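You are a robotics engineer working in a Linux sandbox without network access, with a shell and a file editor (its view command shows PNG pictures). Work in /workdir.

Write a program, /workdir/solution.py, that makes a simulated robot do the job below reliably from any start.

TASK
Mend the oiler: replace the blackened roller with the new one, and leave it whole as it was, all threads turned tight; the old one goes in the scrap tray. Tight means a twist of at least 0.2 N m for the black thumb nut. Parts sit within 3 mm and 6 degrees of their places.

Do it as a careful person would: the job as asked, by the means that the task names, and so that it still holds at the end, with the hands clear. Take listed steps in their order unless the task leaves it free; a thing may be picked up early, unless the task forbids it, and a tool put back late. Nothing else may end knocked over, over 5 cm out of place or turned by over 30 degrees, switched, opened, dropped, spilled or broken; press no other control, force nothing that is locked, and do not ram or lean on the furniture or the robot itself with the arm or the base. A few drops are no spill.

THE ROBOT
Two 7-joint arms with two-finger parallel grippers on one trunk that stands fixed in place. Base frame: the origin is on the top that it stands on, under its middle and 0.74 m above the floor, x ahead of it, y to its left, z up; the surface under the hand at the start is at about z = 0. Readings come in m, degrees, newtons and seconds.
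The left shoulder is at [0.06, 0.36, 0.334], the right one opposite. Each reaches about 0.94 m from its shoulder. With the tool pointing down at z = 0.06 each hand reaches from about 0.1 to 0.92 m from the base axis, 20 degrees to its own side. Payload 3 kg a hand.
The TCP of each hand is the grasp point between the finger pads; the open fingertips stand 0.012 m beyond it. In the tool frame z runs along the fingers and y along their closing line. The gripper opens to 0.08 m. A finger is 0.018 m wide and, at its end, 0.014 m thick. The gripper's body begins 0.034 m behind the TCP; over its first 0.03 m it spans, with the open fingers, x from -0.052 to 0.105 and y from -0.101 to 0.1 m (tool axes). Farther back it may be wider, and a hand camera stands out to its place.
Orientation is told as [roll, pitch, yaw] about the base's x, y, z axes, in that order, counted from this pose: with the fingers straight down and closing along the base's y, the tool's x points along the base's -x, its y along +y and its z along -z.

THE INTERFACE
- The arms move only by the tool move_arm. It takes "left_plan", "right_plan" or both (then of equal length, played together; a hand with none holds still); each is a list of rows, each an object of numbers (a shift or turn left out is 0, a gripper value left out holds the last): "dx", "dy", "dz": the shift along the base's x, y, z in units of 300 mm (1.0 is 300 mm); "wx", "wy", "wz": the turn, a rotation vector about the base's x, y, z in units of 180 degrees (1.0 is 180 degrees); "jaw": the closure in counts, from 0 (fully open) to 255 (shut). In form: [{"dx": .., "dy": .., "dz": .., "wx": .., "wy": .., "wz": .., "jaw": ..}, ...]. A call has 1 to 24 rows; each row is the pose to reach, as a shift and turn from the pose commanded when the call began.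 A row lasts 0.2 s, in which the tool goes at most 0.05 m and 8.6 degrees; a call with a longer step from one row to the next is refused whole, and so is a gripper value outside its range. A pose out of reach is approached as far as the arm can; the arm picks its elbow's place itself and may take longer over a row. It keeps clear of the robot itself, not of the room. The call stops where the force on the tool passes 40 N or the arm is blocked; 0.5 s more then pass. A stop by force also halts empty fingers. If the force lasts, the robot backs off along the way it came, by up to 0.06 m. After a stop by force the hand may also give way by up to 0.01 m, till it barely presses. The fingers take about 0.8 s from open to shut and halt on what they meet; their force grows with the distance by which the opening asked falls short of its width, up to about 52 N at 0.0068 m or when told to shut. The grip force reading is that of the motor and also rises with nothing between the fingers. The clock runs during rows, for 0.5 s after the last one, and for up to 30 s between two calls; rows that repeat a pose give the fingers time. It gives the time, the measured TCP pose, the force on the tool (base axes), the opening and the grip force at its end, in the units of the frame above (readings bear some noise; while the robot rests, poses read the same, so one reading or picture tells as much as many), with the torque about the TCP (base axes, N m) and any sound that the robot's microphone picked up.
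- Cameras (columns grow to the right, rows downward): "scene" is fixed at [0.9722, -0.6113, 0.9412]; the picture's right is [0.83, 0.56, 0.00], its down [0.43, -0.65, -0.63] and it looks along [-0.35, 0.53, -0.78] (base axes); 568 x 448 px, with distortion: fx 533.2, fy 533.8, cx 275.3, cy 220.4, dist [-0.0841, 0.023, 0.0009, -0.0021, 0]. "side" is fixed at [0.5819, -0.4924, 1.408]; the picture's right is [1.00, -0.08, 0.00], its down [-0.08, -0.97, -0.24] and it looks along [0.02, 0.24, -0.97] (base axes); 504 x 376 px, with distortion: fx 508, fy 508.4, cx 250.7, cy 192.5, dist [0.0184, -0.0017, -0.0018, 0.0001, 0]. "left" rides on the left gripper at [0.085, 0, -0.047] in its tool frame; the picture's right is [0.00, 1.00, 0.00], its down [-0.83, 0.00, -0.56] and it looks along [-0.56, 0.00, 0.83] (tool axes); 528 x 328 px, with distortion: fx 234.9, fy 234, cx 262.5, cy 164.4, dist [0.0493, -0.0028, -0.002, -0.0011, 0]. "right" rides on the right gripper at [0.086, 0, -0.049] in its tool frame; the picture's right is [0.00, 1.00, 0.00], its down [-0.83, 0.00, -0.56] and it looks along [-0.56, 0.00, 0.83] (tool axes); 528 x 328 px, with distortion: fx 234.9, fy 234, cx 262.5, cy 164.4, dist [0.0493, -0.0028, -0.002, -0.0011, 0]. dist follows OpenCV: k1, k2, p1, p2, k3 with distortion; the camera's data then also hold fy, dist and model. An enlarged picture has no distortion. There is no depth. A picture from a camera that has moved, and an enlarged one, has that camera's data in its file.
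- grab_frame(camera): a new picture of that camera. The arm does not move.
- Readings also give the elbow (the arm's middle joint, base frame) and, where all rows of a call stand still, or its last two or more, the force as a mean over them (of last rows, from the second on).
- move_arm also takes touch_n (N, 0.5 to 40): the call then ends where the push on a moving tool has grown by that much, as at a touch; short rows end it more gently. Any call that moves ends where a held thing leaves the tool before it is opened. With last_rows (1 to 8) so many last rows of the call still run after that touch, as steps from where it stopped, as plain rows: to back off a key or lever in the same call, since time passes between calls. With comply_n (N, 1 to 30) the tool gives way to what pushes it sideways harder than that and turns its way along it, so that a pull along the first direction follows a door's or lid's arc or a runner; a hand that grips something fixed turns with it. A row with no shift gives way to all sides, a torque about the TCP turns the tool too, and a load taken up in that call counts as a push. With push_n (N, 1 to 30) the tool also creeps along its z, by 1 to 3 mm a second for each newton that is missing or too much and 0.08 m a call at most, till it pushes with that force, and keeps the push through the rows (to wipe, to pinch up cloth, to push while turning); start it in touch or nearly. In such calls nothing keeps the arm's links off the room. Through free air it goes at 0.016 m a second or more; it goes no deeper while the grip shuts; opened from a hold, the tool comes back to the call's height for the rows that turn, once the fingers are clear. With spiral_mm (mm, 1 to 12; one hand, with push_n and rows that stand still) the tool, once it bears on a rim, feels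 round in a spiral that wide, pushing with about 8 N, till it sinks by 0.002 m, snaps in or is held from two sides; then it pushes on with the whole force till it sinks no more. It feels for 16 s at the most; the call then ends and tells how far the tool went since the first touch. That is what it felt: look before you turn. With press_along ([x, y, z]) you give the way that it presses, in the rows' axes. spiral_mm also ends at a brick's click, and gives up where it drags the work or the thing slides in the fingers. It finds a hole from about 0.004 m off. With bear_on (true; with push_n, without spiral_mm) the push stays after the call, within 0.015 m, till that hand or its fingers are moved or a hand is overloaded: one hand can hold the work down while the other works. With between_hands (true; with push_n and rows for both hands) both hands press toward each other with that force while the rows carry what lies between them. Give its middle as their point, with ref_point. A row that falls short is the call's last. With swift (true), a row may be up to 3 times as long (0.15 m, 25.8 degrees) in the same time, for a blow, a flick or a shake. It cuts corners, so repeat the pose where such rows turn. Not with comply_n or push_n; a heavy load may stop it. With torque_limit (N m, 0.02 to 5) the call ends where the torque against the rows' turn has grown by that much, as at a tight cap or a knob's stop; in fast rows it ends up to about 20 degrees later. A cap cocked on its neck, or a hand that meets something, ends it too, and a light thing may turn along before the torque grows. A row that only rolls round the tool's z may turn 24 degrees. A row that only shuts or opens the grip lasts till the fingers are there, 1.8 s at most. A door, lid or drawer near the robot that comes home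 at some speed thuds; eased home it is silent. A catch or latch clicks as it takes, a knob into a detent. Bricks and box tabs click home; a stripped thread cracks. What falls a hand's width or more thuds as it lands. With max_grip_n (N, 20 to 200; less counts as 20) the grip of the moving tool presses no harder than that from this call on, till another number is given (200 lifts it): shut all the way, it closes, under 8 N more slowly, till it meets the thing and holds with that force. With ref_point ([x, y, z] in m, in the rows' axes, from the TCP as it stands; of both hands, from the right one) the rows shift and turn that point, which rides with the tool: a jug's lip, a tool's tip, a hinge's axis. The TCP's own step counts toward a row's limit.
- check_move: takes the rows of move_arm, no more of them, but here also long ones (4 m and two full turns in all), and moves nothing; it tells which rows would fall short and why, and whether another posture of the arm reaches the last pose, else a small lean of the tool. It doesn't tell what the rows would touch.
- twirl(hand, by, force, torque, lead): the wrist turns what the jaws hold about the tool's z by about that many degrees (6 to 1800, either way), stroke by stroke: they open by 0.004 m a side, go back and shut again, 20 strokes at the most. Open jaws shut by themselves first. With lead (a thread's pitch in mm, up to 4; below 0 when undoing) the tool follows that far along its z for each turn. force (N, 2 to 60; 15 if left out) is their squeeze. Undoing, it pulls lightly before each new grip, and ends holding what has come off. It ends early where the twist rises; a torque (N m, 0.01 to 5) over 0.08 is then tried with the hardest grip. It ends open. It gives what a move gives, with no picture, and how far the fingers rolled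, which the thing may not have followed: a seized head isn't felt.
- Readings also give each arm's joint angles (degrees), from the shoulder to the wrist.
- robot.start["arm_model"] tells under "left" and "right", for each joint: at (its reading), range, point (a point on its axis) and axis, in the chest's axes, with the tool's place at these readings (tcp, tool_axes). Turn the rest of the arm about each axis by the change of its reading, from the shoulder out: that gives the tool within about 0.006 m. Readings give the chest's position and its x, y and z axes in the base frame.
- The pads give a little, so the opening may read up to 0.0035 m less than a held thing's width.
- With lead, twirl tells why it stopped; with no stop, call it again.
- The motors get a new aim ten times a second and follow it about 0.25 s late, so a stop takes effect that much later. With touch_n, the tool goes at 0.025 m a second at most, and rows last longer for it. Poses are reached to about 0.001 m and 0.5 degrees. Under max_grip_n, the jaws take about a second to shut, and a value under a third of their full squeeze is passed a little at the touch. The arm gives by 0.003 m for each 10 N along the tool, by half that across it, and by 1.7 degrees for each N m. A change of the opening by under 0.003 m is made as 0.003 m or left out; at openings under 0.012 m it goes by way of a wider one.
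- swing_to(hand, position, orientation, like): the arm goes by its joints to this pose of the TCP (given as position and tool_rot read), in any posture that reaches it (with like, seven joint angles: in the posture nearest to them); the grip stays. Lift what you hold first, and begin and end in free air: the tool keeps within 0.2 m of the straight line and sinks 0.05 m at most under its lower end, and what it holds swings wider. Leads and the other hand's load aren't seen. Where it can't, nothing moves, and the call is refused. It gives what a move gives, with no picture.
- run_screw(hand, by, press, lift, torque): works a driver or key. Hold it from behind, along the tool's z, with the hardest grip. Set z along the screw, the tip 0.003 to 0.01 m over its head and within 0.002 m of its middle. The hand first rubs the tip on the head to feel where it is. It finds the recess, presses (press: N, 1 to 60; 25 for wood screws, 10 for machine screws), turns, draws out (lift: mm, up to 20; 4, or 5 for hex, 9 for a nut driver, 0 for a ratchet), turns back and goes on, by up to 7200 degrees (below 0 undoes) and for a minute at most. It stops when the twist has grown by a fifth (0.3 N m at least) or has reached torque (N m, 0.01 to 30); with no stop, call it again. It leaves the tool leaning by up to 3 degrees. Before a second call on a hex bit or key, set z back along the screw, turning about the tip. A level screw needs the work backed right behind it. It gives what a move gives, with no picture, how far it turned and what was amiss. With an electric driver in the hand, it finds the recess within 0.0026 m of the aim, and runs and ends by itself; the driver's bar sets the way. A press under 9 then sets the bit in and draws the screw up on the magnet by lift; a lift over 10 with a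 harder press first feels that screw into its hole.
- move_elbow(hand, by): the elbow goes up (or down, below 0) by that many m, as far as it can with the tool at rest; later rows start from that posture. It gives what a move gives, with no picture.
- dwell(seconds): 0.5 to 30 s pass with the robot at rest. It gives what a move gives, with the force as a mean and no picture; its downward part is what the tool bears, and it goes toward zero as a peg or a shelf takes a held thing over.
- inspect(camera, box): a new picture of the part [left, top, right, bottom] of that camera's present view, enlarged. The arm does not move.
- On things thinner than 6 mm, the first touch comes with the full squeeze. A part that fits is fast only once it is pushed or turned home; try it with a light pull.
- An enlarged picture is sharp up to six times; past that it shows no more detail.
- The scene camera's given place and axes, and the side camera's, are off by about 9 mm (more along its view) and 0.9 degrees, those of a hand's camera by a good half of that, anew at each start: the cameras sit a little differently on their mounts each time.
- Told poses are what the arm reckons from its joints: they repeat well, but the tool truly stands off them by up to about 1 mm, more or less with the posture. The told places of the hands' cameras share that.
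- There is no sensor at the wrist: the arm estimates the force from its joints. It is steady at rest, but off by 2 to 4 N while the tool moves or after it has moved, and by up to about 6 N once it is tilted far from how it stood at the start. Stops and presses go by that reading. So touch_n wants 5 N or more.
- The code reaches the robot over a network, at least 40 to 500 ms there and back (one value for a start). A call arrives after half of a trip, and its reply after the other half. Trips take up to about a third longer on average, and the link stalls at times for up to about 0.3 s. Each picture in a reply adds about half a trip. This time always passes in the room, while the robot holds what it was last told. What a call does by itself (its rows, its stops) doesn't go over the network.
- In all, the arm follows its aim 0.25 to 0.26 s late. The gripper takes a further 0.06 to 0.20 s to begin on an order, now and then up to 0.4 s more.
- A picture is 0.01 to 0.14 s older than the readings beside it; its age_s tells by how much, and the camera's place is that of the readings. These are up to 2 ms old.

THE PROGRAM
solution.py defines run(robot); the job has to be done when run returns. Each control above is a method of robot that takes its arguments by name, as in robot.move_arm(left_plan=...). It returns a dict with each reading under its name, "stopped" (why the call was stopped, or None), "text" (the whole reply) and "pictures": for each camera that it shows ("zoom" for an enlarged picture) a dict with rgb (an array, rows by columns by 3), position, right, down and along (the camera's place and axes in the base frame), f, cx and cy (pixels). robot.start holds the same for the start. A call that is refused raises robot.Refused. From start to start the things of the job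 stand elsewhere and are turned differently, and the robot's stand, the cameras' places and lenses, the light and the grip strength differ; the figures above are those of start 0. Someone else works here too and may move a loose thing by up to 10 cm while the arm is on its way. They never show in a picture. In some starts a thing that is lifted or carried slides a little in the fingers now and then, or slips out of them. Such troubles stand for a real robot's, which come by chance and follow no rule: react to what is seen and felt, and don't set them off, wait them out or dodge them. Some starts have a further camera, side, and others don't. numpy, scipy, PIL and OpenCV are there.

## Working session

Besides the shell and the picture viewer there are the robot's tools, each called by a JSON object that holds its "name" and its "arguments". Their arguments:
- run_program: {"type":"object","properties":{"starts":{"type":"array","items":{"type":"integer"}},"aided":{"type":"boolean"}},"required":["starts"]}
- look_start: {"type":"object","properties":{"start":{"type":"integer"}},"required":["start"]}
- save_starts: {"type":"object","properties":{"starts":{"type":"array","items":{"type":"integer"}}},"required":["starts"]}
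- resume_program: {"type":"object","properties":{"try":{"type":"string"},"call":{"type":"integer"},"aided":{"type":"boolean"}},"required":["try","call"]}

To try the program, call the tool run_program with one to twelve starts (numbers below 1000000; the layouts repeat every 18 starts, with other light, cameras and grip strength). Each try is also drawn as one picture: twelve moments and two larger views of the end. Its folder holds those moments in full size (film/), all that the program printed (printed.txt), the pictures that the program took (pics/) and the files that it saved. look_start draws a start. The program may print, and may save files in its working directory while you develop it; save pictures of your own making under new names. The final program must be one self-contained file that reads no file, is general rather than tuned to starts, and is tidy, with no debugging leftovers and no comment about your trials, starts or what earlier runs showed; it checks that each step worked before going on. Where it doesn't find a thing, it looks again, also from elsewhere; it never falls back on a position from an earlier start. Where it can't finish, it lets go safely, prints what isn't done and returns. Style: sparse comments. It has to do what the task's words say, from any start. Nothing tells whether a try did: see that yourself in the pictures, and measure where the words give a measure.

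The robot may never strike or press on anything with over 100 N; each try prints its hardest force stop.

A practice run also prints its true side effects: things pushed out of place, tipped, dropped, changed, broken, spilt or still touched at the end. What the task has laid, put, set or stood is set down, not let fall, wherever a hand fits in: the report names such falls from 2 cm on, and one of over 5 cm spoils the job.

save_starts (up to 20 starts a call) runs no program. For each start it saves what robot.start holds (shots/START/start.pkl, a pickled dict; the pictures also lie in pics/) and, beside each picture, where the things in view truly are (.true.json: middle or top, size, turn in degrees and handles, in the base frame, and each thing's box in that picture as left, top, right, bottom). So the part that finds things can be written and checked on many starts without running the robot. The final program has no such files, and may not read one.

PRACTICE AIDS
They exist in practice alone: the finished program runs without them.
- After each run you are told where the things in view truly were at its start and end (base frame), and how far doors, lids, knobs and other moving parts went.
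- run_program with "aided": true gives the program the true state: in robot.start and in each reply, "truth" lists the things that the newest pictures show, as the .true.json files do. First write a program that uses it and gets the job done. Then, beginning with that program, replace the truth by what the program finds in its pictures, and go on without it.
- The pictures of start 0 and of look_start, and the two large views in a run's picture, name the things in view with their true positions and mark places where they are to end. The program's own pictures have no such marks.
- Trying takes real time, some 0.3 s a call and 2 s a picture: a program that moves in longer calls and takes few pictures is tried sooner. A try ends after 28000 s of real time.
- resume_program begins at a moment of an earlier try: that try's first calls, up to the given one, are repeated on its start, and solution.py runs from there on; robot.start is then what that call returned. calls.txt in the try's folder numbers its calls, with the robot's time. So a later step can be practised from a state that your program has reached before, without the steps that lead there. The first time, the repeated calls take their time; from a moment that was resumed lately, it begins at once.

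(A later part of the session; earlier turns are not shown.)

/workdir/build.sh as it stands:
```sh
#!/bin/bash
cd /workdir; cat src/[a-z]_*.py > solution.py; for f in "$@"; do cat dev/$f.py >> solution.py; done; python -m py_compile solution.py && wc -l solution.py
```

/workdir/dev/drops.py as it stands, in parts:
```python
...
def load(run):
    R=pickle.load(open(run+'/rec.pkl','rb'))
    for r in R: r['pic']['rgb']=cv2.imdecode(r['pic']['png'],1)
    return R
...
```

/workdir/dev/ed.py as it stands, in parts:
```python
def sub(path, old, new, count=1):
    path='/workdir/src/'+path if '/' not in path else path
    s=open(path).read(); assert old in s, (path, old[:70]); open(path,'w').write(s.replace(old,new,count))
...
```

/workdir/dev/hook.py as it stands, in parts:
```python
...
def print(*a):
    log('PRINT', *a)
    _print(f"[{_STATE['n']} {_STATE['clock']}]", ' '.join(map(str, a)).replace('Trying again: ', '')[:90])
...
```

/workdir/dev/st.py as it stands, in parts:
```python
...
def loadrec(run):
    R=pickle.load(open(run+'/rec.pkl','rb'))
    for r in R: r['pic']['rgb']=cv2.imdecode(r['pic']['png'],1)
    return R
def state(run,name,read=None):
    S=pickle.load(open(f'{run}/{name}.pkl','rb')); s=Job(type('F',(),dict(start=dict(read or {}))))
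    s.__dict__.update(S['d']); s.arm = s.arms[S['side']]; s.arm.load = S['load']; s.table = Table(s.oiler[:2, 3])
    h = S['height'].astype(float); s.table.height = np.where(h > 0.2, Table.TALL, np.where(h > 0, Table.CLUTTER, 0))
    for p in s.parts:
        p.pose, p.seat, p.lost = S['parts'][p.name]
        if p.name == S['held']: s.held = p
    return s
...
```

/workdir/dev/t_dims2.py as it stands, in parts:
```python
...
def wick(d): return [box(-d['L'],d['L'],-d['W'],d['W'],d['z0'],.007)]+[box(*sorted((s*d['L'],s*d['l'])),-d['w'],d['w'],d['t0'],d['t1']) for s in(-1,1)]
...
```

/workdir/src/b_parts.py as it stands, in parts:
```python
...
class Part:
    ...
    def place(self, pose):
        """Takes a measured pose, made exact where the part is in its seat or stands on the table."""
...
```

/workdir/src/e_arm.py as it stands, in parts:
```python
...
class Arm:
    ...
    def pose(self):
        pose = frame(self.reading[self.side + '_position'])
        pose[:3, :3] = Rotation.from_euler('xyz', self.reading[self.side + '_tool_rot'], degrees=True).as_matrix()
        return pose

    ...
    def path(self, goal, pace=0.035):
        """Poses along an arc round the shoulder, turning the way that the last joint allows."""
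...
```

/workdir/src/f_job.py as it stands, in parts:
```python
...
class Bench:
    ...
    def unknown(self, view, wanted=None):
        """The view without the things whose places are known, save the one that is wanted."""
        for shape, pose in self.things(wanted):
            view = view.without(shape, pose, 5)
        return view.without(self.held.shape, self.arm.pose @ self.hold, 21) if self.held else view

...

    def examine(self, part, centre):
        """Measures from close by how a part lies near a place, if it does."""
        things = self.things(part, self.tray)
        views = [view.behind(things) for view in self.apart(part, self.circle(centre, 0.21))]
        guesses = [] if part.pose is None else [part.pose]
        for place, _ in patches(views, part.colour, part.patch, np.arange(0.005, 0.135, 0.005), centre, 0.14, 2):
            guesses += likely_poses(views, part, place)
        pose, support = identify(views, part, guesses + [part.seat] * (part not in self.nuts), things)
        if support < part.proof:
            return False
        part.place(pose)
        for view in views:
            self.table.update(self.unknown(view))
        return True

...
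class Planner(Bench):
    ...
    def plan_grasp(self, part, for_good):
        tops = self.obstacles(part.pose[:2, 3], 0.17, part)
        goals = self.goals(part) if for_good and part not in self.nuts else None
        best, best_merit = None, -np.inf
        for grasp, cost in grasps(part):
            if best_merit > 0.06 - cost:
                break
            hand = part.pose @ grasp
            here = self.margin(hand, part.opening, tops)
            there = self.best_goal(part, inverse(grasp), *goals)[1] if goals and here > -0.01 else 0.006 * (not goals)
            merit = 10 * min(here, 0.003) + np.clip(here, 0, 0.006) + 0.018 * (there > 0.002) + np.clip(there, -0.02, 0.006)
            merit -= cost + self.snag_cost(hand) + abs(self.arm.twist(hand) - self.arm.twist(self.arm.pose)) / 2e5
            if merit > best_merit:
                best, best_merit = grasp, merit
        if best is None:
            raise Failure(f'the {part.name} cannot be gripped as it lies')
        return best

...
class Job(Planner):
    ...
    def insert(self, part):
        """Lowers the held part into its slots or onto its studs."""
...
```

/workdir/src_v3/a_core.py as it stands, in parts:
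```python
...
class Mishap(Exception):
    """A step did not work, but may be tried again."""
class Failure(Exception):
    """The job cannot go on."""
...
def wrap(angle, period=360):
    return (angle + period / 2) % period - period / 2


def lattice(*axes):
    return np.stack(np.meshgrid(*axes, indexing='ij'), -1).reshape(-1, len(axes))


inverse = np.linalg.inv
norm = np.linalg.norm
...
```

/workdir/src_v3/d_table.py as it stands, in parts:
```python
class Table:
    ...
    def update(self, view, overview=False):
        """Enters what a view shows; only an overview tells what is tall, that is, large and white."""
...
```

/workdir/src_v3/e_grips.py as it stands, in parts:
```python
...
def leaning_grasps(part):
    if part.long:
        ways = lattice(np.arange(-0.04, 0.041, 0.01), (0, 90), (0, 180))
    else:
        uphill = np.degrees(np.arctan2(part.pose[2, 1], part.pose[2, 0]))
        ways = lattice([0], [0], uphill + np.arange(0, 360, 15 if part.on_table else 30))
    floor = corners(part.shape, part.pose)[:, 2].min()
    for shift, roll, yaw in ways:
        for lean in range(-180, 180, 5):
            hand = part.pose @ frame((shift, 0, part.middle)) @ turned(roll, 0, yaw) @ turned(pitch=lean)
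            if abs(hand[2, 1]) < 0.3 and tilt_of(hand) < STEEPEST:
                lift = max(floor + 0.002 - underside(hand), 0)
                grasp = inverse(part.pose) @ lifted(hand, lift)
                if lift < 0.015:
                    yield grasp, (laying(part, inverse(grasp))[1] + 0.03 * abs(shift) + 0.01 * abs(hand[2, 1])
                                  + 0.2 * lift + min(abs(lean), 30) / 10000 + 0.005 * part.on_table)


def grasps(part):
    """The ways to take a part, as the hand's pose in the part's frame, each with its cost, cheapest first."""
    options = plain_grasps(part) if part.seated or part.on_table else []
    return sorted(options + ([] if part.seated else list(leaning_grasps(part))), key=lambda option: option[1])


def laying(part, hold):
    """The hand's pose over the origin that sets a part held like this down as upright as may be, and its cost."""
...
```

```bash
cd /workdir; sed -n 330,640p src/f_job.py; cat dev/hook.py dev/st.py dev/show.py dev/rs.py dev/cases.py
```

```text
        def start_of(style, shift):
            aside, height, lean, yaw = style
            way = frame((*middle[:2], own[:, 2].min()), np.degrees(np.arctan2(shift[1], shift[0])))
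            backs = apply(inverse(way), own)[:, 0].min() - np.arange(0.014, 0.3, 0.005)
            hands = (backed(way @ frame((back, aside, height), yaw) @ turned(pitch=lean), 0.012) for back in backs)
            return next(hand for hand in hands if clearance(hand, 0, own) > 0.004)

        def cost(style, shift):
            start = start_of(style, shift)
            hands = [frame(share * shift) @ start for share in np.linspace(0, 1, 6)]
            room = min(0.004, underside(start), *(self.margin(hand, 0, firm) for hand in hands))
            spare = min(0.004, *(clearance(hand, 0, anything) for hand in hands[::2])) if room > -0.006 else -0.02
            return self.snag_cost(start) - room - 0.2 * spare + 0.05 * abs(style[0]) + abs(style[2]) / 1e5

        best, least = None, 0.007
        for shift in self.shifts(part, anything):
            found = differential_evolution(cost, ((-0.012, 0.012), (0.004, 0.01), (-32, 45), (-45, 360)), (shift,),
                                           strategy='rand1bin', popsize=8, maxiter=25, seed=0, polish=False)
            if found.fun < least - 0.001:
                best, least = (start_of(found.x, shift), shift), found.fun
            if least < -0.003:
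                break
        return best


# ---------------------------------------------------------------- the job

class Job(Planner):
    def approach(self, part, for_good):
        """Brings the hand over a part, looking at it on the way; gives the grasp."""
        grasp = self.plan_grasp(part, for_good)
        if part.on_table:
            self.travel(backed(part.pose @ grasp, 0.06))
            view = self.look()
            if self.confirm(part, view, 0.6):
                self.table.update(self.unknown(view))
            else:
                self.locate(part)
            grasp = self.plan_grasp(part, for_good)
        return grasp

    def hover(self, hand, opening, part):
        """Brings the fingers close over a pose at a part, but clear of all; gives the gap."""
        tops = self.obstacles(hand[:2, 3], 0.17, part)
        gap = next((gap for gap in np.arange(0.04, 0.14, 0.01) if clearance(backed(hand, gap), opening, tops) > 0.015), 0.14)
        self.travel(backed(hand, gap))
        self.arm.grip(opening)
        self.arm.go(backed(hand, gap))
        return gap

    def descend(self, hand, gap):
        arm = self.arm
        if not (arm.settle(backed(hand, gap)) and arm.lower(hand[2, 3], up=hand[:3, 2])):
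            self.snags.append(hand)
            arm.go(backed(hand, gap))
            raise Mishap('the fingers did not get all the way down')

    def shove(self, part, hand, shift):
        arm = self.arm
        gap = self.hover(hand, 0, part)
        self.descend(hand, gap)
        self.snags.append(hand)
        arm.play([arm.row(shift * share) for share in np.linspace(0.05, 1, 20)], touch_n=12)
        part.pose = frame(arm.pose[:2, 3] - hand[:2, 3]) @ part.pose
        arm.go(backed(frame(-0.008 * shift / norm(shift)) @ arm.pose, 0.003))
        arm.go(backed(arm.pose, gap))

    def take(self, part, for_good):
        arm = self.arm
        grasp = self.approach(part, for_good)
        low = corners(part.shape, part.pose)[:, 2].min() < 0.012
        if low and self.cramped(part, part.pose @ grasp) and (push := self.plan_shove(part)):
            self.shove(part, *push)
            raise Mishap(f'the {part.name} first had to be pushed into the open')
        gap = self.hover(part.pose @ grasp, part.opening, part)
        if part.on_table and not self.confirm(part, self.look(), 0.45):
            raise Mishap(f'the {part.name} is no longer seen in its place')
        self.descend(part.pose @ grasp, gap)
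        arm.grip(0)
        if not part.width - (0.004 if tilt_of(grasp) < STEEPEST else 0.014) < arm.opening < part.width + 0.003:
            self.snags.append(part.pose @ grasp)
            raise Mishap(f'the fingers missed the {part.name}')
        hold = inverse(arm.pose) @ part.pose
        self.lift(part, frame((0, -apply(hold, (0, 0, part.middle))[1])) @ hold)

    def unscrew(self, nut):
        arm = self.arm
        hand = lifted(arm.twisted(nut.seat[:3, 3], -135), nut.grasp)
        self.reach_round(hand)
        for stroke in range(14):
            arm.spin(0, 270, LEAD)
            if abs(arm.opening - nut.width) > 0.003:
                raise Mishap(f'the fingers missed the {nut.name}')
            if stroke >= 7:
                before = arm.height
                arm.play([arm.row((0, 0, 0.003))] * 2)
                if arm.height > before + 0.0015:
                    return self.lift(nut, frame((0, 0, -nut.grasp)))
                arm.play([arm.row((0, 0, -0.003))])
            arm.spin(LOOSE, -270)
        raise Failure(f'the {nut.name} does not come off')

    def reach_round(self, hand):
        """Brings the open fingers down round a nut on its stud."""
        self.travel(hand)
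        self.arm.grip(LOOSE + 0.002)
        self.arm.settle(lifted(hand, 0.03))
        if not self.arm.lower(hand[2, 3]):
            raise Mishap('the hand met something on its way to the stud')

    def lift(self, part, hold):
        self.held, self.hold, part.pose = part, hold, None
        self.arm.load = self.arm.opening
        self.arm.rise()

    def pick(self, part, for_good):
        if part in self.nuts and part.seated:
            self.unscrew(part)
        elif self.held is not part:
            self.take(part, for_good)

    def let_go(self):
        arm, part = self.arm, self.held
        part.pose, self.held, arm.load = arm.pose @ self.hold, None, None
        arm.grip(part.width + 0.009)
        arm.rise()

    def set_down(self, hand):
        self.arm.go(lifted(hand, 0.045))
        if not (self.arm.near(lifted(hand, 0.045), 0.008) and self.arm.lower(hand[2, 3], 0.002)):
            self.snags.append(hand)
            raise Mishap(f'the {self.held.name} could not be set down there')
        self.let_go()

    def park(self, part):
        hand = self.free_spot(part)
        self.travel(hand)
        self.check_hold()
        self.set_down(flattened(hand) @ laying(part, self.hold)[0])
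        if tilt_of(part.pose) < 4:
            part.pose = flattened(part.pose)
        else:
            part.lost = True

    def scrap(self, part):
        arm, tray = self.arm, self.tray
        stands = [arm.twisted((*tray.pose[:2, 3], 0.22), twist) @ frame((-0.02, aside))
                  for twist in range(-135, 136, 15) for aside in (-0.15, 0.15)]
        tops = self.obstacles(tray.pose[:2, 3], 0.4)
        self.travel(max(stands, key=lambda stand: min(self.margin(stand, part.opening, tops), 0.04)
                        - 0.1 * norm(stand[:2, 3] - self.oiler[:2, 3])), 0.22)
        if not self.recognise(tray, [self.look()], tray.pose[:2, 3], 0.25):
            self.locate(tray)
        if (hand := self.aim(part)) is not None:
            self.travel(hand)
            self.check_hold()
        if (hand := self.aim(part)) is not None:
            self.set_down(hand)
            pose, support = fit([self.look()], part.shape, part.pose, spread_of((0.008, 0.008, 0.002), (0, 0, 5)))
            part.pose, part.lost = (pose, False) if support > 0.65 else (part.pose, True)

    def insert(self, part):
        """Lowers the held part into its slots or onto its studs."""
        arm, studs = self.arm, part is self.bridge or part in self.nuts
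        entry = (STUD_TOP if studs else POST_TOP) + 0.008 - part.seat[2, 3] - THREAD * (part in self.nuts)
        hand = self.aim(part)
        self.travel(hand)
        arm.go(lifted(hand, entry))
        self.check_hold()
        if (hand := self.aim(part)) is None:
            return
        arm.settle(lifted(hand, entry))
        home = arm.lower(hand[2, 3], 0.002)
        if not home and studs:
            arm.feel_in()
            home = arm.lower(hand[2, 3], 0.002)
        if not home:
            raise Mishap(f'the {part.name} did not go in')
        self.let_go()
        part.pose = part.seat
        part.lost = self.seat_offset(part) is None

    def seat_offset(self, part):
        """How high over its seat a part is seen, or None if it is not seen there."""
        view = self.look() if part.seat[2, 3] >= POST_TOP else self.look().without(POSTS, self.oiler)
        spread = spread_of((0.001, 0.001, 0.008), 0) if part in self.nuts else spread_of(0.003, (0, 2, 2))
        pose, support = fit([view], part.shape, part.seat, spread)
        return pose[2, 3] - part.seat[2, 3] if support > 0.52 else None

    def tighten(self, nut):
        """Runs a nut down its stud with a light grip, and turns on with a hard one until the fingers slip."""
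        arm = self.arm
        over = lifted(arm.twisted(nut.seat[:3, 3], 135), nut.grasp)
        self.travel(over)
        offset = self.seat_offset(nut)
        if offset is None:
            nut.lost = True
            return False
        strokes = round(THREAD / LEAD) if offset > 0.0025 else 2
        self.reach_round(lifted(over, strokes * LEAD))
        for _ in range(strokes):
            arm.spin(nut.width - 0.002, -270, -LEAD)
            arm.spin(LOOSE, 270)
        arm.spin(nut.width - 0.002, -270)
        arm.spin(LOOSE, 200)
        idle = arm.resistance(LOOSE)
        twist = arm.resistance(0) - idle
        arm.grip(LOOSE)
        arm.rise()
        offset = self.seat_offset(nut)
        return twist > 0.12 and (offset is None or offset < 0.0025)

    def take_off(self, part):
        if part.on_table:
            return True
        self.pick(part, False)
        self.park(part)

    def throw_out(self, part):
        if part.pose is not None and (np.abs(apply(inverse(self.tray.pose) @ part.pose, [
                (x, 0, 0.015) for x in (-0.072, 0.072)])) < (0.097, 0.052, 0.027)).all():
            return True
        self.pick(part, True)
        (self.park if self.aim(part) is None else self.scrap)(part)

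    def put_in(self, part):
        if part.seated:
            return True
        self.pick(part, True)
        (self.park if self.aim(part) is None else self.insert)(part)

    def fasten(self, nut):
        return self.put_in(nut) and self.tighten(nut)

    def recover(self, part):
        if self.held and self.arm.slipped:
            part.pose, self.held, self.arm.load = self.arm.pose @ self.hold, None, None
        if not self.held:
            part.lost = not (part in self.nuts and part.seated)
            self.arm.grip(part.opening)
        self.arm.rise()

    def persist(self, step, part):
        """Repeats a step until it finds its work done."""
        troubled = False
        for _ in range(24):
            try:
                if troubled:
                    self.recover(part)
                    troubled = False
                if part.lost:
                    self.locate(part)
                if step(part):
                    return
            except Mishap as mishap:
                print(f'Trying again: {mishap}')
                troubled = True
        raise Failure(f'too many tries with the {part.name}')

    def steps(self):
        stack = [self.upper, self.wick, self.bridge]
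        return ([('take off', self.take_off, part) for part in self.nuts + stack[::-1]]
                + [('scrap', self.throw_out, self.old)]
                + [('put in', self.put_in, part) for part in [self.new] + stack]
                + [('fasten', self.fasten, nut) for nut in self.nuts[::-1]])

    def prepare(self):
        for _ in range(3):
            try:
                return self.survey()
            except Mishap as mishap:
                print(f'Trying again: {mishap}')
        raise Failure('the oiler could not be measured')

    def withdraw(self):
        """Lays down what is still in the hand, and takes the hand away."""
        arm = self.arm
        if self.held:
            with suppress(Mishap, Failure):
                self.park(self.held)
        if self.held:
            with suppress(Mishap):
                arm.lower(0.015)
        arm.load = None
        with suppress(Mishap):
            arm.grip(max(arm.opening, 0.042))
            arm.rise(0.3)


def run(robot):
    job = Job(robot)
    steps = job.steps()
    try:
        job.prepare()
        while steps:
            job.persist(*steps[0][1:])
            del steps[0]
    except Failure as failure:
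        print(f'Stopped, as {failure}. Not done:', ', '.join(f'{verb} the {part.name}' for verb, _, part in steps))
    job.withdraw()


# ======== development hook
import pickle as _pk, traceback as _tb, sys as _sys, warnings as _w; _w.simplefilter("ignore", UserWarning)
_print = print
_REC = []
_STATE = dict(n=0, clock=0, truth={}, last=None)
def log(*a):
    with open('log.txt', 'a') as f: _print(*a, file=f)
def print(*a):
    log('PRINT', *a)
    _print(f"[{_STATE['n']} {_STATE['clock']}]", ' '.join(map(str, a)).replace('Trying again: ', '')[:90])
def _fmt(P): return np.r_[P[:3,3]*1000, Rotation.from_matrix(P[:3,:3]).as_euler('xyz',degrees=True)].round(1).tolist()
def _where():
    return '>'.join(f.name for f in _tb.extract_stack()[:-2] if f.name[0] != '_' and (hasattr(Job, f.name) or hasattr(Arm, f.name))).replace('persist>','').replace('>play','')
class _Proxy:
    def __init__(s, robot): s.r = robot; s.start = robot.start; s.Refused = robot.Refused
    def __getattr__(s, name):
        def call(**kw):
            r = getattr(s.r, name)(**kw); _STATE['n'] += 1; _STATE['clock'] = r.get('clock') or _STATE['clock']
            h = kw.get('camera') or ('left' if 'left_plan' in kw else 'right' if 'right_plan' in kw else _STATE['last']); _STATE['last'] = h
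            extra = [l[:150] for l in r['text'].split('\n') if any(w in l.lower() for w in ('sound', 'heard', 'short', 'microph', 'spiral', 'felt'))]
            if name == 'grab_frame': log(_STATE['n'], 'LOOK', _where())
            else: log(_STATE['n'], r.get('clock'), _where(), r.get(h+'_position'), r.get(h+'_tool_rot'), 'F', r.get(h+'_ft_force'), 'Tz', r.get(h+'_ft_torque',[0]*3)[2], 'op', r.get(h+'_opening'), r.get(h+'_finger_force'), 'J', [round(x) for x in r.get(h+'_joint angles',[])], ('STOP ' + r['stopped'][:160]) if r['stopped'] else '', *extra)
            if name == 'grab_frame':
                pic = dict(r['pictures'][h]); pic['png'] = cv2.imencode('.png', np.ascontiguousarray(pic.pop('rgb')))[1]
                J = _STATE['job']
                _REC.append(dict(n=_STATE['n'], tag=_where(), pic=pic, truth=r.get('truth'), hand=h, read={k: v for k, v in J.arm.reading.items() if k.startswith(h)}, mount=J.mount, wood=J.wood, oiler=J.oiler, held=J.held and J.held.name, hold=J.hold, poses={p.name: p.pose for p in J.parts}))
                for t in r.get('truth') or []:
                    if 'centre' in t and 'nut' not in t['name']:
                        old = _STATE['truth'].get(t['name']); _STATE['truth'][t['name']] = t
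                        if old and norm(np.subtract(old['centre'], t['centre'])) > 0.004 and any(w in t['name'] for w in ('tray', 'rest', 'leaflet')): log('   MOVED', t['name'], old['centre'], t['centre'])
                _STATE['now'] = r.get('truth') or []
            return r
        return call
def _err(part, pose):
    key = {'yellow roller': 'yellow upper', 'wick bar': 'wick'}.get(part.name, 'nut' if 'nut' in part.name else part.name)
    ts = [t for t in _STATE.get('now', []) if key in t['name'] and 'centre' in t]
    if not ts or pose is None: return ()
    t = min(ts, key=lambda t: norm(np.subtract(t['centre'][:2], pose[:2,3])))
    c = apply(pose, (0, 0, t['size'][2]/2))
    return 'err', ((c - t['centre']) @ pose[:3,:3] * 1000).round(1).tolist(), round(float(wrap(yaw_of(pose)-t['yaw'], 180)), 1), 'true', t['centre'], t['tilt']
_fit = fit
def fit(views, shape, guess, spread, tries=3):
    p, q = _fit(views, shape, guess, spread, tries)
    if _sys._getframe(1).f_code.co_name not in ('find', '<listcomp>', '<genexpr>', 'identify'):
        part = _sys._getframe(1).f_locals.get('part')
        log('   FIT', _sys._getframe(1).f_code.co_name, part and part.name, round(q, 2), 'delta', _fmt(inverse(guess) @ p), *(isinstance(part, Part) and _err(part, p) or ()))
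    return p, q
_find = find
def find(view, part, *a):
    out = list(_find(view, part, *a))
    log('   FIND', part.name, [(_fmt(p)[:3], round(float(q), 2)) for p, q in out], *(out and _err(part, max(out, key=lambda x: x[1])[0]) or ()))
    return out
_identify = identify
def identify(views, part, *a):
    p, q = _identify(views, part, *a); log('   IDENT', part.name, round(q, 2), _fmt(p), 'tilt', round(tilt_of(p)), *_err(part, p)); return p, q
_calibrate = calibrate
def calibrate(*a):
    o = _calibrate(*a); log('   CAL', _fmt(o[0]), _fmt(o[1]), round(o[2], 2)); return o
def _wrap(cls, name, after):
    old = getattr(cls, name)
    def _new(s, *a):
        before = getattr(s, 'hold', None); out = old(s, *a); after(s, out, before, *a); return out
    setattr(cls, name, _new)
_wrap(Bench, 'check_hold', lambda s, o, b: log('   HOLD', s.held.name, 'SAME' if b is s.hold else _fmt(s.hold @ inverse(b)), *_err(s.held, s.arm.pose @ s.hold)))
_wrap(Planner, 'plan_grasp', lambda s, o, b, part, *a: log('   GRASP', part.name, _fmt(o), 'hand', _fmt(part.pose @ o)))
_wrap(Arm, 'resistance', lambda s, o, b, op: log('   TWIST', op, round(o, 2)))
_wrap(Bench, '__init__', lambda s, *a: _STATE.update(job=s))
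_run = run
def run(robot):
    try: _run(_Proxy(robot))
    except Exception: _print(_tb.format_exc()[-500:]); log(_tb.format_exc())
    finally:
        _pk.dump(_REC, open('rec.pkl', 'wb')); _print('end', _STATE['n'], _STATE['clock'])
def _dump(s, name):
    d = {k: v for k, v in s.__dict__.items() if k in ('oiler', 'wood', 'mount', 'snags', 'hold')}
    _pk.dump(dict(d=d, side=s.arm.side, load=s.arm.load, held=s.held and s.held.name, height=s.table.height.astype(np.float16), parts={p.name: (p.pose, p.seat, p.lost) for p in s.parts}), open(name, 'wb'))
_persist = Job.persist
def _persist2(s, step, part):
    k = [(f.__name__, p) for _, f, p in s.steps()].index((step.__name__, part))
    if k < _STATE.get('skip', 0): return
    log('STEP', k, part.name, step.__name__, 'call', _STATE['n']); _dump(s, f'state{k}.pkl'); _STATE['step'] = k
    try: return _persist(s, step, part)
    except Failure: _dump(s, 'stateF.pkl'); raise
Job.persist = _persist2
_locate = Bench.locate
def _locate2(s, part):
    log('LOCATE', part.name, 'call', _STATE['n']); _dump(s, f"stateL{_STATE['n']}.pkl"); return _locate(s, part)
Bench.locate = _locate2
def _load(s, path):
    S = _pk.load(open(path, 'rb')); s.__dict__.update(S['d']); s.arm = s.arms[S['side']]; s.arm.load = S['load']; s.table = Table(s.oiler[:2, 3])
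    h = S['height'].astype(float); s.table.height = np.where(h > 0.2, Table.TALL, np.where(h > 0, Table.CLUTTER, 0))
    for p in s.parts:
        p.pose, p.seat, p.lost = S['parts'][p.name]
        if p.name == S['held']: s.held = p
def _resume(path, step):
    _STATE['skip'] = step; Job.prepare = lambda s: _load(s, path)
_wrap(Planner, 'plan_shove', lambda s, o, b, part: log('   SHOVE', part.name, o and (_fmt(o[0]), o[1].round(3).tolist())))
import sys,time; sys.path.insert(0,'/workdir/dev')
from vis import *
def loadrec(run):
    R=pickle.load(open(run+'/rec.pkl','rb'))
    for r in R: r['pic']['rgb']=cv2.imdecode(r['pic']['png'],1)
    return R
def state(run,name,read=None):
    S=pickle.load(open(f'{run}/{name}.pkl','rb')); s=Job(type('F',(),dict(start=dict(read or {}))))
    s.__dict__.update(S['d']); s.arm = s.arms[S['side']]; s.arm.load = S['load']; s.table = Table(s.oiler[:2, 3])
    h = S['height'].astype(float); s.table.height = np.where(h > 0.2, Table.TALL, np.where(h > 0, Table.CLUTTER, 0))
    for p in s.parts:
        p.pose, p.seat, p.lost = S['parts'][p.name]
        if p.name == S['held']: s.held = p
    return s
def mapim(J):
    h=J.table.height; im=np.dstack([np.where(h>0.2,255,np.where(h>0,110,30))]*3).astype(np.uint8).copy()
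    for shape,pose in J.things():
        for so in shape:
            q=((apply(pose,so.samples[:,:3])[:,:2]-J.table.points[0,0,:2])/Table.CELL).astype(int).clip(0,len(h)-1); im[q[:,0],q[:,1]]=(255,0,0)
    return im[::-1,::-1].copy()
import sys, pickle, cv2, numpy as np
R=pickle.load(open(sys.argv[1]+'/rec.pkl','rb'))
ns=[int(a) for a in sys.argv[2:]]
ims=[]
for r in R:
    if r['n'] in ns:
        im=cv2.imdecode(r['pic']['png'],1)[...,::-1].copy()
        cv2.putText(im,f"{r['n']} {r['tag'][-30:]}",(4,14),0,0.45,(0,0,255),1); ims.append(im)
while len(ims)%3 and len(ims)>3: ims.append(np.zeros_like(ims[0]))
rows=[np.hstack(ims[i:i+3]) for i in range(0,len(ims),3)]
cv2.imwrite('/tmp/a.png',np.vstack(rows))
Job.tighten = lambda s, nut: True
_run2 = run
def run(robot):
    import os
    key = round(float(robot.start['clock']))
    for path, step, clock, last in _CASES:
        if abs(clock - key) < 4:
            _resume(path, step); _steps = Job.steps; Job.steps = lambda s: _steps(s)[:last + 1]
            return _run2(robot)
    _print('no case', key)
_CASES = [('/workdir/runs/024_start78/stateL54.pkl', 0, 130, 1), ('/workdir/runs/024_start82/stateL252.pkl', 8, 490, 8), ('/workdir/runs/024_start87/stateL252.pkl', 8, 532, 8)]
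```

```bash
cd /workdir; tail -30 runs/029_start120/log.txt | cut -c1-260; ls runs/029_start120; python3 -c "
import pickle
R=pickle.load(open('runs/029_start120/rec.pkl','rb'))
print([(r['n'],r['tag']) for r in R[-6:]])
for t in R[-1]['truth']: print(t)
"; python3 dev/show.py runs/029_start120 $(python3 -c "
import pickle
R=pickle.load(open('runs/029_start120/rec.pkl','rb'))
print(*[r['n'] for r in R[-4:]])")
```

```text
   FIT confirm wick bar 0.86 delta [0.3, -0.1, 0.0, 0.0, 0.0, 0.0] err [1.5, 0.4, -0.5] 0.4 true [0.282, 0.138, 0.008] 0
   GRASP wick bar [8.0, -0.0, 14.0, 0.0, 0.0, 180.0] hand [291.3, 135.8, 14.0, 0.0, 0.0, 164.4]
260 555.6 put_in>pick>take>hover>travel>go [0.2918, 0.1363, 0.1652] [0.0, -0.2, 164.3] F [-0.3, 0.4, 1.2] Tz 0.01 op 0.039 0.0 J [-60, -25, 124, 126, 31, 44, -121] 
261 556.9 put_in>pick>take>hover>grip [0.2918, 0.1363, 0.1651] [0.0, -0.2, 164.3] F [-0.3, 0.3, 0.9] Tz 0.01 op 0.036 0.1 J [-60, -25, 124, 126, 31, 44, -121] 
262 558.5 put_in>pick>take>hover>go [0.2913, 0.1349, 0.0541] [0.0, 0.2, 164.3] F [-0.4, 0.2, 1.4] Tz 0.09 op 0.036 0.0 J [-71, -38, 139, 124, 45, 34, -130] 
263 LOOK put_in>pick>take>look
   FIT confirm wick bar 0.8 delta [-0.8, 0.1, 0.0, 0.0, 0.0, 0.0] err [0.7, 0.4, -0.5] 0.4 true [0.282, 0.138, 0.008] 0
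264 560.0 put_in>pick>take>descend>settle>go [0.2912, 0.1366, 0.054] [0.0, 0.2, 164.3] F [-0.8, 0.7, 1.5] Tz 0.03 op 0.036 0.1 J [-71, -38, 139, 124, 45, 34, -130] 
265 561.0 put_in>pick>take>descend>settle>go [0.2898, 0.1362, 0.0537] [-0.3, -0.3, 164.8] F [-0.2, 1.4, 0.3] Tz 0.07 op 0.036 0.1 J [-72, -38, 140, 124, 46, 34, -130] 
266 562.0 put_in>pick>take>descend>settle>go [0.2903, 0.136, 0.0537] [0.0, 0.2, 164.3] F [-0.5, 2.0, 0.3] Tz 0.06 op 0.036 0.0 J [-71, -38, 139, 124, 45, 34, -130] 
267 565.0 put_in>pick>take>descend>lower [0.2904, 0.1357, 0.0145] [0.0, 0.2, 164.3] F [0.3, 1.0, 0.1] Tz 0.06 op 0.036 0.1 J [-75, -43, 144, 122, 50, 31, -133] 
268 566.0 put_in>pick>take>grip [0.2903, 0.1357, 0.0145] [0.0, 0.2, 164.3] F [0.2, 0.9, 0.9] Tz 0.08 op 0.0235 47.1 J [-75, -43, 144, 122, 50, 31, -133] 
269 568.5 put_in>pick>take>lift>rise>go [0.2903, 0.1358, 0.1647] [0.0, 0.2, 164.3] F [0.3, 1.6, -1.5] Tz 0.01 op 0.0235 47.1 J [-60, -24, 124, 126, 30, 43, -120] 
270 571.7 put_in>insert>travel>go [0.6083, -0.1442, 0.1651] [0.3, 0.0, 179.8] F [-1.0, 1.9, 0.0] Tz -0.04 op 0.0 36.1 J [-108, -32, 127, 117, 34, 48, -180] STOP stopped in row 14 (right hand): the held thing left the tool; the commanded pose is now the measure
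PRINT Trying again: the part slipped out of the fingers
271 573.0 recover>grip [0.6082, -0.1438, 0.1652] [0.3, 0.1, 179.7] F [-0.9, 2.6, -0.1] Tz -0.02 op 0.036 0.0 J [-108, -32, 127, 117, 34, 48, -180] 
LOCATE wick bar call 271
272 574.4 locate>examine>circle>travel>rise>go [0.6082, -0.1444, 0.2096] [0.3, 0.1, 179.7] F [0.1, 1.0, 0.0] Tz 0.02 op 0.036 0.0 J [-105, -27, 122, 116, 29, 52, -178] 
273 575.8 locate>examine>circle>travel>go [0.6006, -0.1433, 0.2102] [0.0, -0.1, -158.1] F [1.2, 0.1, 0.1] Tz 0.05 op 0.036 0.1 J [-106, -24, 125, 118, 25, 51, -197] 
274 LOOK locate>examine>circle>look
275 579.0 locate>examine>circle>travel>go [0.6004, -0.1446, 0.2099] [-0.1, -0.2, 111.6] F [0.5, 0.5, -0.3] Tz 0.07 op 0.036 0.1 J [-95, -35, 111, 117, 40, 56, -116] 
276 LOOK locate>examine>circle>look
277 582.3 locate>examine>circle>travel>go [0.6, -0.1442, 0.2098] [0.1, 0.2, 21.7] F [1.0, 0.9, 0.6] Tz -0.03 op 0.036 0.0 J [-90, -48, 101, 115, 54, 66, -34] 
278 LOOK locate>examine>circle>look
279 585.5 locate>examine>circle>travel>go [0.6005, -0.1442, 0.2103] [0.1, -0.1, -67.9] F [-0.5, 1.3, -0.3] Tz -0.02 op 0.036 0.0 J [-88, -61, 94, 114, 64, 75, 51] 
280 LOOK locate>examine>circle>look
   IDENT wick bar 0.54 [565.7, -3.4, 40.6, 138.3, 1.6, 21.8] tilt 138 err [-4.5, 23.4, -5.8] -3.2 true [0.566, 0.006, 0.015] 90
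PRINT Stopped, as the wick bar cannot be gripped as it lies. Not done: put in the wick bar, put in the bridge, fasten the second thumb nut, fasten the first thumb nut
281 597.8 withdraw>grip [0.6005, -0.1442, 0.2102] [0.1, -0.1, -67.8] F [-0.8, 1.0, -0.3] Tz -0.01 op 0.042 0.1 J [-88, -61, 94, 114, 64, 75, 51] 
282 599.6 withdraw>rise>go [0.6007, -0.1442, 0.3002] [0.1, -0.1, -67.8] F [-0.6, 1.1, -0.7] Tz 0.0 op 0.042 0.2 J [-86, -57, 86, 110, 57, 83, 53] 
calls.txt
film
film.png
log.txt
pics
printed.txt
rec.pkl
solution.py
state0.pkl
state1.pkl
state2.pkl
state3.pkl
state4.pkl
state5.pkl
state6.pkl
state7.pkl
state8.pkl
stateF.pkl
stateL103.pkl
stateL196.pkl
stateL271.pkl
[(259, 'put_in>pick>take>approach>look'), (263, 'put_in>pick>take>look'), (274, 'locate>examine>circle>look'), (276, 'locate>examine>circle>look'), (278, 'locate>examine>circle>look'), (280, 'locate>examine>circle>look')]
{'name': 'new roller', 'centre': [0.6, -0.145, 0.03], 'size': [0.144, 0.03, 0.03], 'yaw': 180.0, 'tilt': 0, 'foot_top_z': [0.015, 0.045]}
{'name': 'yellow upper roller', 'centre': [0.6, -0.145, 0.06], 'size': [0.144, 0.03, 0.03], 'yaw': 0.0, 'tilt': 0, 'foot_top_z': [0.045, 0.075]}
{'name': 'red wick bar', 'centre': [0.566, 0.006, 0.015], 'size': [0.132, 0.024, 0.015], 'yaw': 25.0, 'tilt': 90, 'foot_top_z': [-0.001, 0.032]}
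{'name': 'oiler bridge', 'centre': [0.481, -0.31, 0.023], 'size': [0.14, 0.056, 0.046], 'yaw': -45.0, 'tilt': 0, 'foot_top_z': [0.0, 0.046]}
{'name': 'black thumb nut', 'centre': [0.585, -0.28, 0.007], 'size': [0.025, 0.025, 0.014], 'yaw': -83.0, 'tilt': 0, 'foot_top_z': [0.0, 0.014]}
{'name': 'black thumb nut', 'centre': [0.51, -0.02, 0.007], 'size': [0.025, 0.025, 0.014], 'yaw': -48.0, 'tilt': 0, 'foot_top_z': [0.0, 0.014]}
{'name': 'blackened roller', 'centre': [0.857, -0.029, 0.019], 'size': [0.144, 0.03, 0.03], 'yaw': 0.0, 'tilt': 0, 'foot_top_z': [0.004, 0.034]}
{'name': 'scrap tray', 'top': [0.865, -0.03, 0.004], 'size': [0.184, 0.094], 'yaw': 0.0}
{'name': 'wooden roller rest', 'centre': [0.741, -0.294, 0.016], 'size': [0.15, 0.05, 0.032], 'yaw': 14.0, 'tilt': 0, 'foot_top_z': [0.0, 0.032]}
{'name': 'grey parts tray', 'centre': [0.335, -0.075, 0.008], 'size': [0.22, 0.24, 0.016], 'yaw': 0.0, 'tilt': 0, 'foot_top_z': [0.0, 0.016]}
{'name': 'scrap tray', 'centre': [0.865, -0.03, 0.015], 'size': [0.2, 0.11, 0.03], 'yaw': 0.0, 'tilt': 0, 'foot_top_z': [0.0, 0.03]}
{'name': 'oiler leaflet', 'centre': [0.672, 0.222, 0.133], 'size': [0.42, 0.193, 0.265], 'yaw': -20.0, 'tilt': 0, 'foot_top_z': [0.0, 0.265]}
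```

View /tmp/a.png

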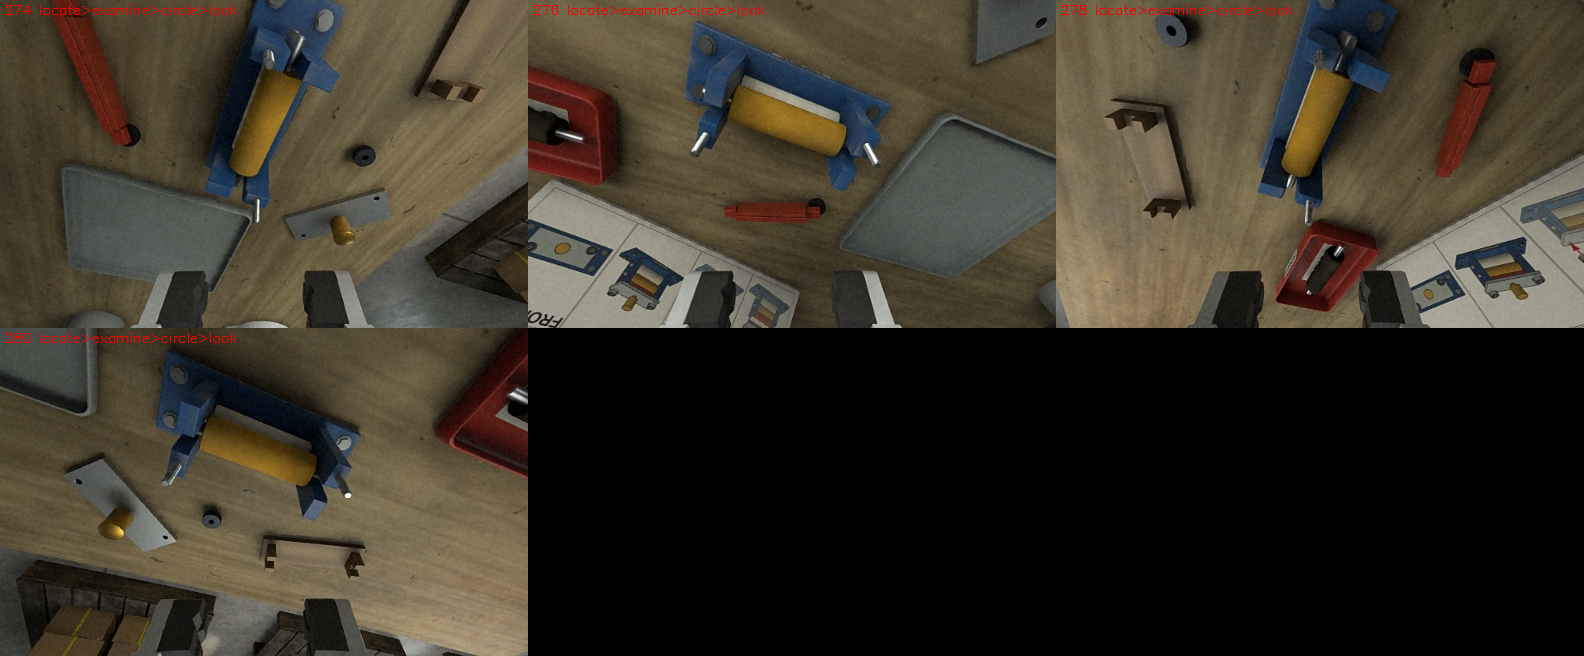

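```bash
cd /workdir; cat dev/ed.py; cp -r src src_v4; python3 - <<'E'
import sys; sys.path.insert(0,'dev')
from ed import *
sub(J,'''    def examine(self, part, centre):
        """Measures from close by how a part lies near a place, if it does."""''','''    def examine(self, part, centre, final=False):
        """Measures from close by how a part lies near a place, if it does; once more if it lies well off that place."""''')
sub(J,'''            self.table.update(self.unknown(view))
        return True

    def locate''','''            self.table.update(self.unknown(view))
        if not final and norm(pose[:2, 3] - centre) > 0.07:
            self.examine(part, pose[:2, 3], final=True)
        return True

    def locate''')
sub(J,"raise Failure(f'the {part.name} cannot be gripped as it lies')","raise Mishap(f'the {part.name} cannot be gripped as it lies')")
sub('e_grips.py','''        ways = lattice(np.arange(-0.04, 0.041, 0.01), (0, 90), (0, 180))
''','''        spin = np.degrees(np.arctan2(part.pose[2, 1], part.pose[2, 2]))
        ways = lattice(np.arange(-0.04, 0.041, 0.01), (0, 90) if abs(wrap(spin, 90)) < 17 else (spin, -spin), (0, 180))
''')
E
cat > /tmp/t.py <<'E'
import sys; sys.path.insert(0,'/workdir/dev')
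from st import *
R=loadrec('/workdir/runs/029_start120')
J=state('/workdir/runs/029_start120','stateF',R[-1]['read'])
print(len(grasps(J.wick)))
g=J.plan_grasp(J.wick,True); h=J.wick.pose@g
print(h.round(3)); print(laying(J.wick,inverse(g)))
E
./build.sh; cat dev/vis.py | head -20; python3 /tmp/t.py; grep -n "clock\|^271\|^270" runs/029_start120/calls.txt | head
```

```text
def sub(path, old, new, count=1):
    path='/workdir/src/'+path if '/' not in path else path
    s=open(path).read(); assert old in s, (path, old[:70]); open(path,'w').write(s.replace(old,new,count))
def between(path, a, b, new):
    path='/workdir/src/'+path if '/' not in path else path
    s=open(path).read(); i=s.index(a); j=s.index(b,i) if b else len(s); open(path,'w').write(s[:i]+new+s[j:])
J,A,T,V,P,C='f_job.py','e_arm.py','d_table.py','c_view.py','b_parts.py','a_core.py'
1429 solution.py
import sys; sys.path.insert(0,'/workdir/dev')
from data import *
import glob as _g
for _f in sorted(_g.glob('/workdir/src/[a-z]_*.py')): exec(compile(open(_f).read(),_f,'exec'))
def hand_of(read,h):
    P=frame(read[h+'_position']); P[:3,:3]=Rotation.from_euler('xyz',read[h+'_tool_rot'],degrees=True).as_matrix(); return P
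def mkview(r,mount=np.eye(4),wood=None):
    v=View(r['pic'],mount,wood); h=r['hand']; v.hand=hand_of(r['read'],h); return v.without(fingers(r['read'][h+'_opening']),v.hand)
def draw(v,items,S=2,crop=None):
    im=cv2.resize(v.rgb*(0.6+0.4*v.usable[...,None]),None,fx=S,fy=S,interpolation=cv2.INTER_CUBIC).clip(0,255).astype(np.uint8); allp=[]
    for shape,pose in items:
        p,_=contour(shape,apply(inverse(pose),v.pose[:3,3]),1); q=((v.project(apply(pose,p))+0.5)*S-0.5).round().astype(int); allp.append(q)
        for u,w in q:
            if 0<=u<im.shape[1] and 0<=w<im.shape[0]: im[w,u]=(0,255,0); im[w,max(u-1,0)]=(0,255,0)
    if crop:
        c=np.vstack(allp); c=(c.min(0).clip(0)+np.minimum(c.max(0),im.shape[1::-1]))//2; x=int(np.clip(c[0]-crop[0]//2,0,max(0,im.shape[1]-crop[0]))); y=int(np.clip(c[1]-crop[1]//2,0,max(0,im.shape[0]-crop[1])))
        im=im[y:y+crop[1],x:x+crop[0]]
    return im
def true_of(R,name):
    return next(t for r in R for t in r['truth'] if t['name']==name and 'centre' in t)
294
[[ 0.928 -0.372  0.025  0.568]
 [ 0.372  0.928  0.01  -0.009]
 [-0.027  0.     1.     0.035]
 [ 0.     0.     0.     1.   ]]
(array([[1.   , 0.   , 0.   , 0.   ],
       [0.   , 1.   , 0.   , 0.   ],
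       [0.   , 0.   , 1.   , 0.013],
       [0.   , 0.   , 0.   , 1.   ]]), 0.02)
270:270 571.7 s move_arm
271:271 573.0 s move_arm
```

```bash
cd /workdir; cat build.sh; echo "_CASES = [('/workdir/runs/029_start120/stateL271.pkl', 8, 573, 9)]" > dev/cases.py; ./build.sh hook rs cases
```

```text
#!/bin/bash
cd /workdir; cat src/[a-z]_*.py > solution.py; for f in "$@"; do cat dev/$f.py >> solution.py; done; python -m py_compile solution.py && wc -l solution.py
1539 solution.py
```

{"name": "resume_program", "arguments": {"try": "runs/029_start120", "call": 271, "aided": true}}

```text
start 120: the program ran to its end; ended at 3155 s after 943 calls; force stops 0; side effects: none; picture: runs/030_start120/film.png
truly, at the start (base frame, m): new roller middle [0.818, -0.334, 0.015], turned -119.0 degrees; yellow upper roller middle [0.6, -0.145, 0.06], turned 0.0 degrees; red wick bar middle [0.6, -0.145, 0.082], turned 0.0 degrees; oiler bridge middle [0.6, -0.145, 0.115], turned 0.0 degrees; black thumb nut middle [0.543, -0.163, 0.107], turned 0.0 degrees; black thumb nut middle [0.657, -0.127, 0.107], turned 0.0 degrees; blackened roller middle [0.6, -0.145, 0.03], turned 0.0 degrees; scrap tray top [0.865, -0.03, 0.004], turned 0.0 degrees; oiler leaflet middle [0.672, 0.222, 0.133], turned -20.0 degrees; grey parts tray middle [0.335, -0.075, 0.008], turned 0.0 degrees; wooden roller rest middle [0.741, -0.294, 0.016], turned 14.0 degrees
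truly, at the end (base frame, m): new roller middle [0.599, -0.145, 0.03], turned 180.0 degrees; yellow upper roller middle [0.598, -0.144, 0.06], turned 0.0 degrees; red wick bar middle [0.249, 0.273, 0.012], turned 160.0 degrees; oiler bridge middle [0.481, -0.31, 0.023], turned -45.0 degrees; black thumb nut middle [0.585, -0.28, 0.007], turned -83.0 degrees; black thumb nut middle [0.51, -0.02, 0.007], turned -48.0 degrees; blackened roller middle [0.875, -0.047, 0.019], turned -8.0 degrees; scrap tray top [0.865, -0.039, 0.004], turned -2.0 degrees; scrap tray middle [0.865, -0.039, 0.015], turned -2.0 degrees; wooden roller rest middle [0.741, -0.294, 0.016], turned 14.0 degrees; oiler leaflet middle [0.678, 0.237, 0.133], turned -17.0 degrees
[60 728.6] the fingers missed the wick bar
[96 808.7] the fingers did not get all the way down
[145 935.6] the fingers missed the wick bar
[188 1052.2] the fingers missed the wick bar
[249 1215.8] the fingers missed the wick bar
[296 1344.4] the fingers missed the wick bar
[313 1400.4] the fingers missed the wick bar
[372 1569.5] the fingers did not get all the way down
[403 1664.0] the fingers missed the wick bar
[448 1784.9] the fingers missed the wick bar
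[509 1964.1] the fingers missed the wick bar
[562 2101.7] the fingers missed the wick bar
[623 2268.1] the fingers missed the wick bar
[665 2376.5] the fingers missed the wick bar
[683 2421.7] the fingers missed the wick bar
[743 2598.0] the fingers did not get all the way down
[763 2661.9] the fingers missed the wick bar
[808 2786.2] the fingers missed the wick bar
[834 2853.8] the fingers missed the wick bar
[879 2982.8] the fingers missed the wick bar
[897 3030.2] the fingers missed the wick bar
[915 3076.9] the fingers missed the wick bar
[941 3150.9] the fingers did not get all the way down
[941 3150.9] Stopped, as too many tries with the wick bar. Not done: put in the wick bar, put in the br
end 943 3155.1
```

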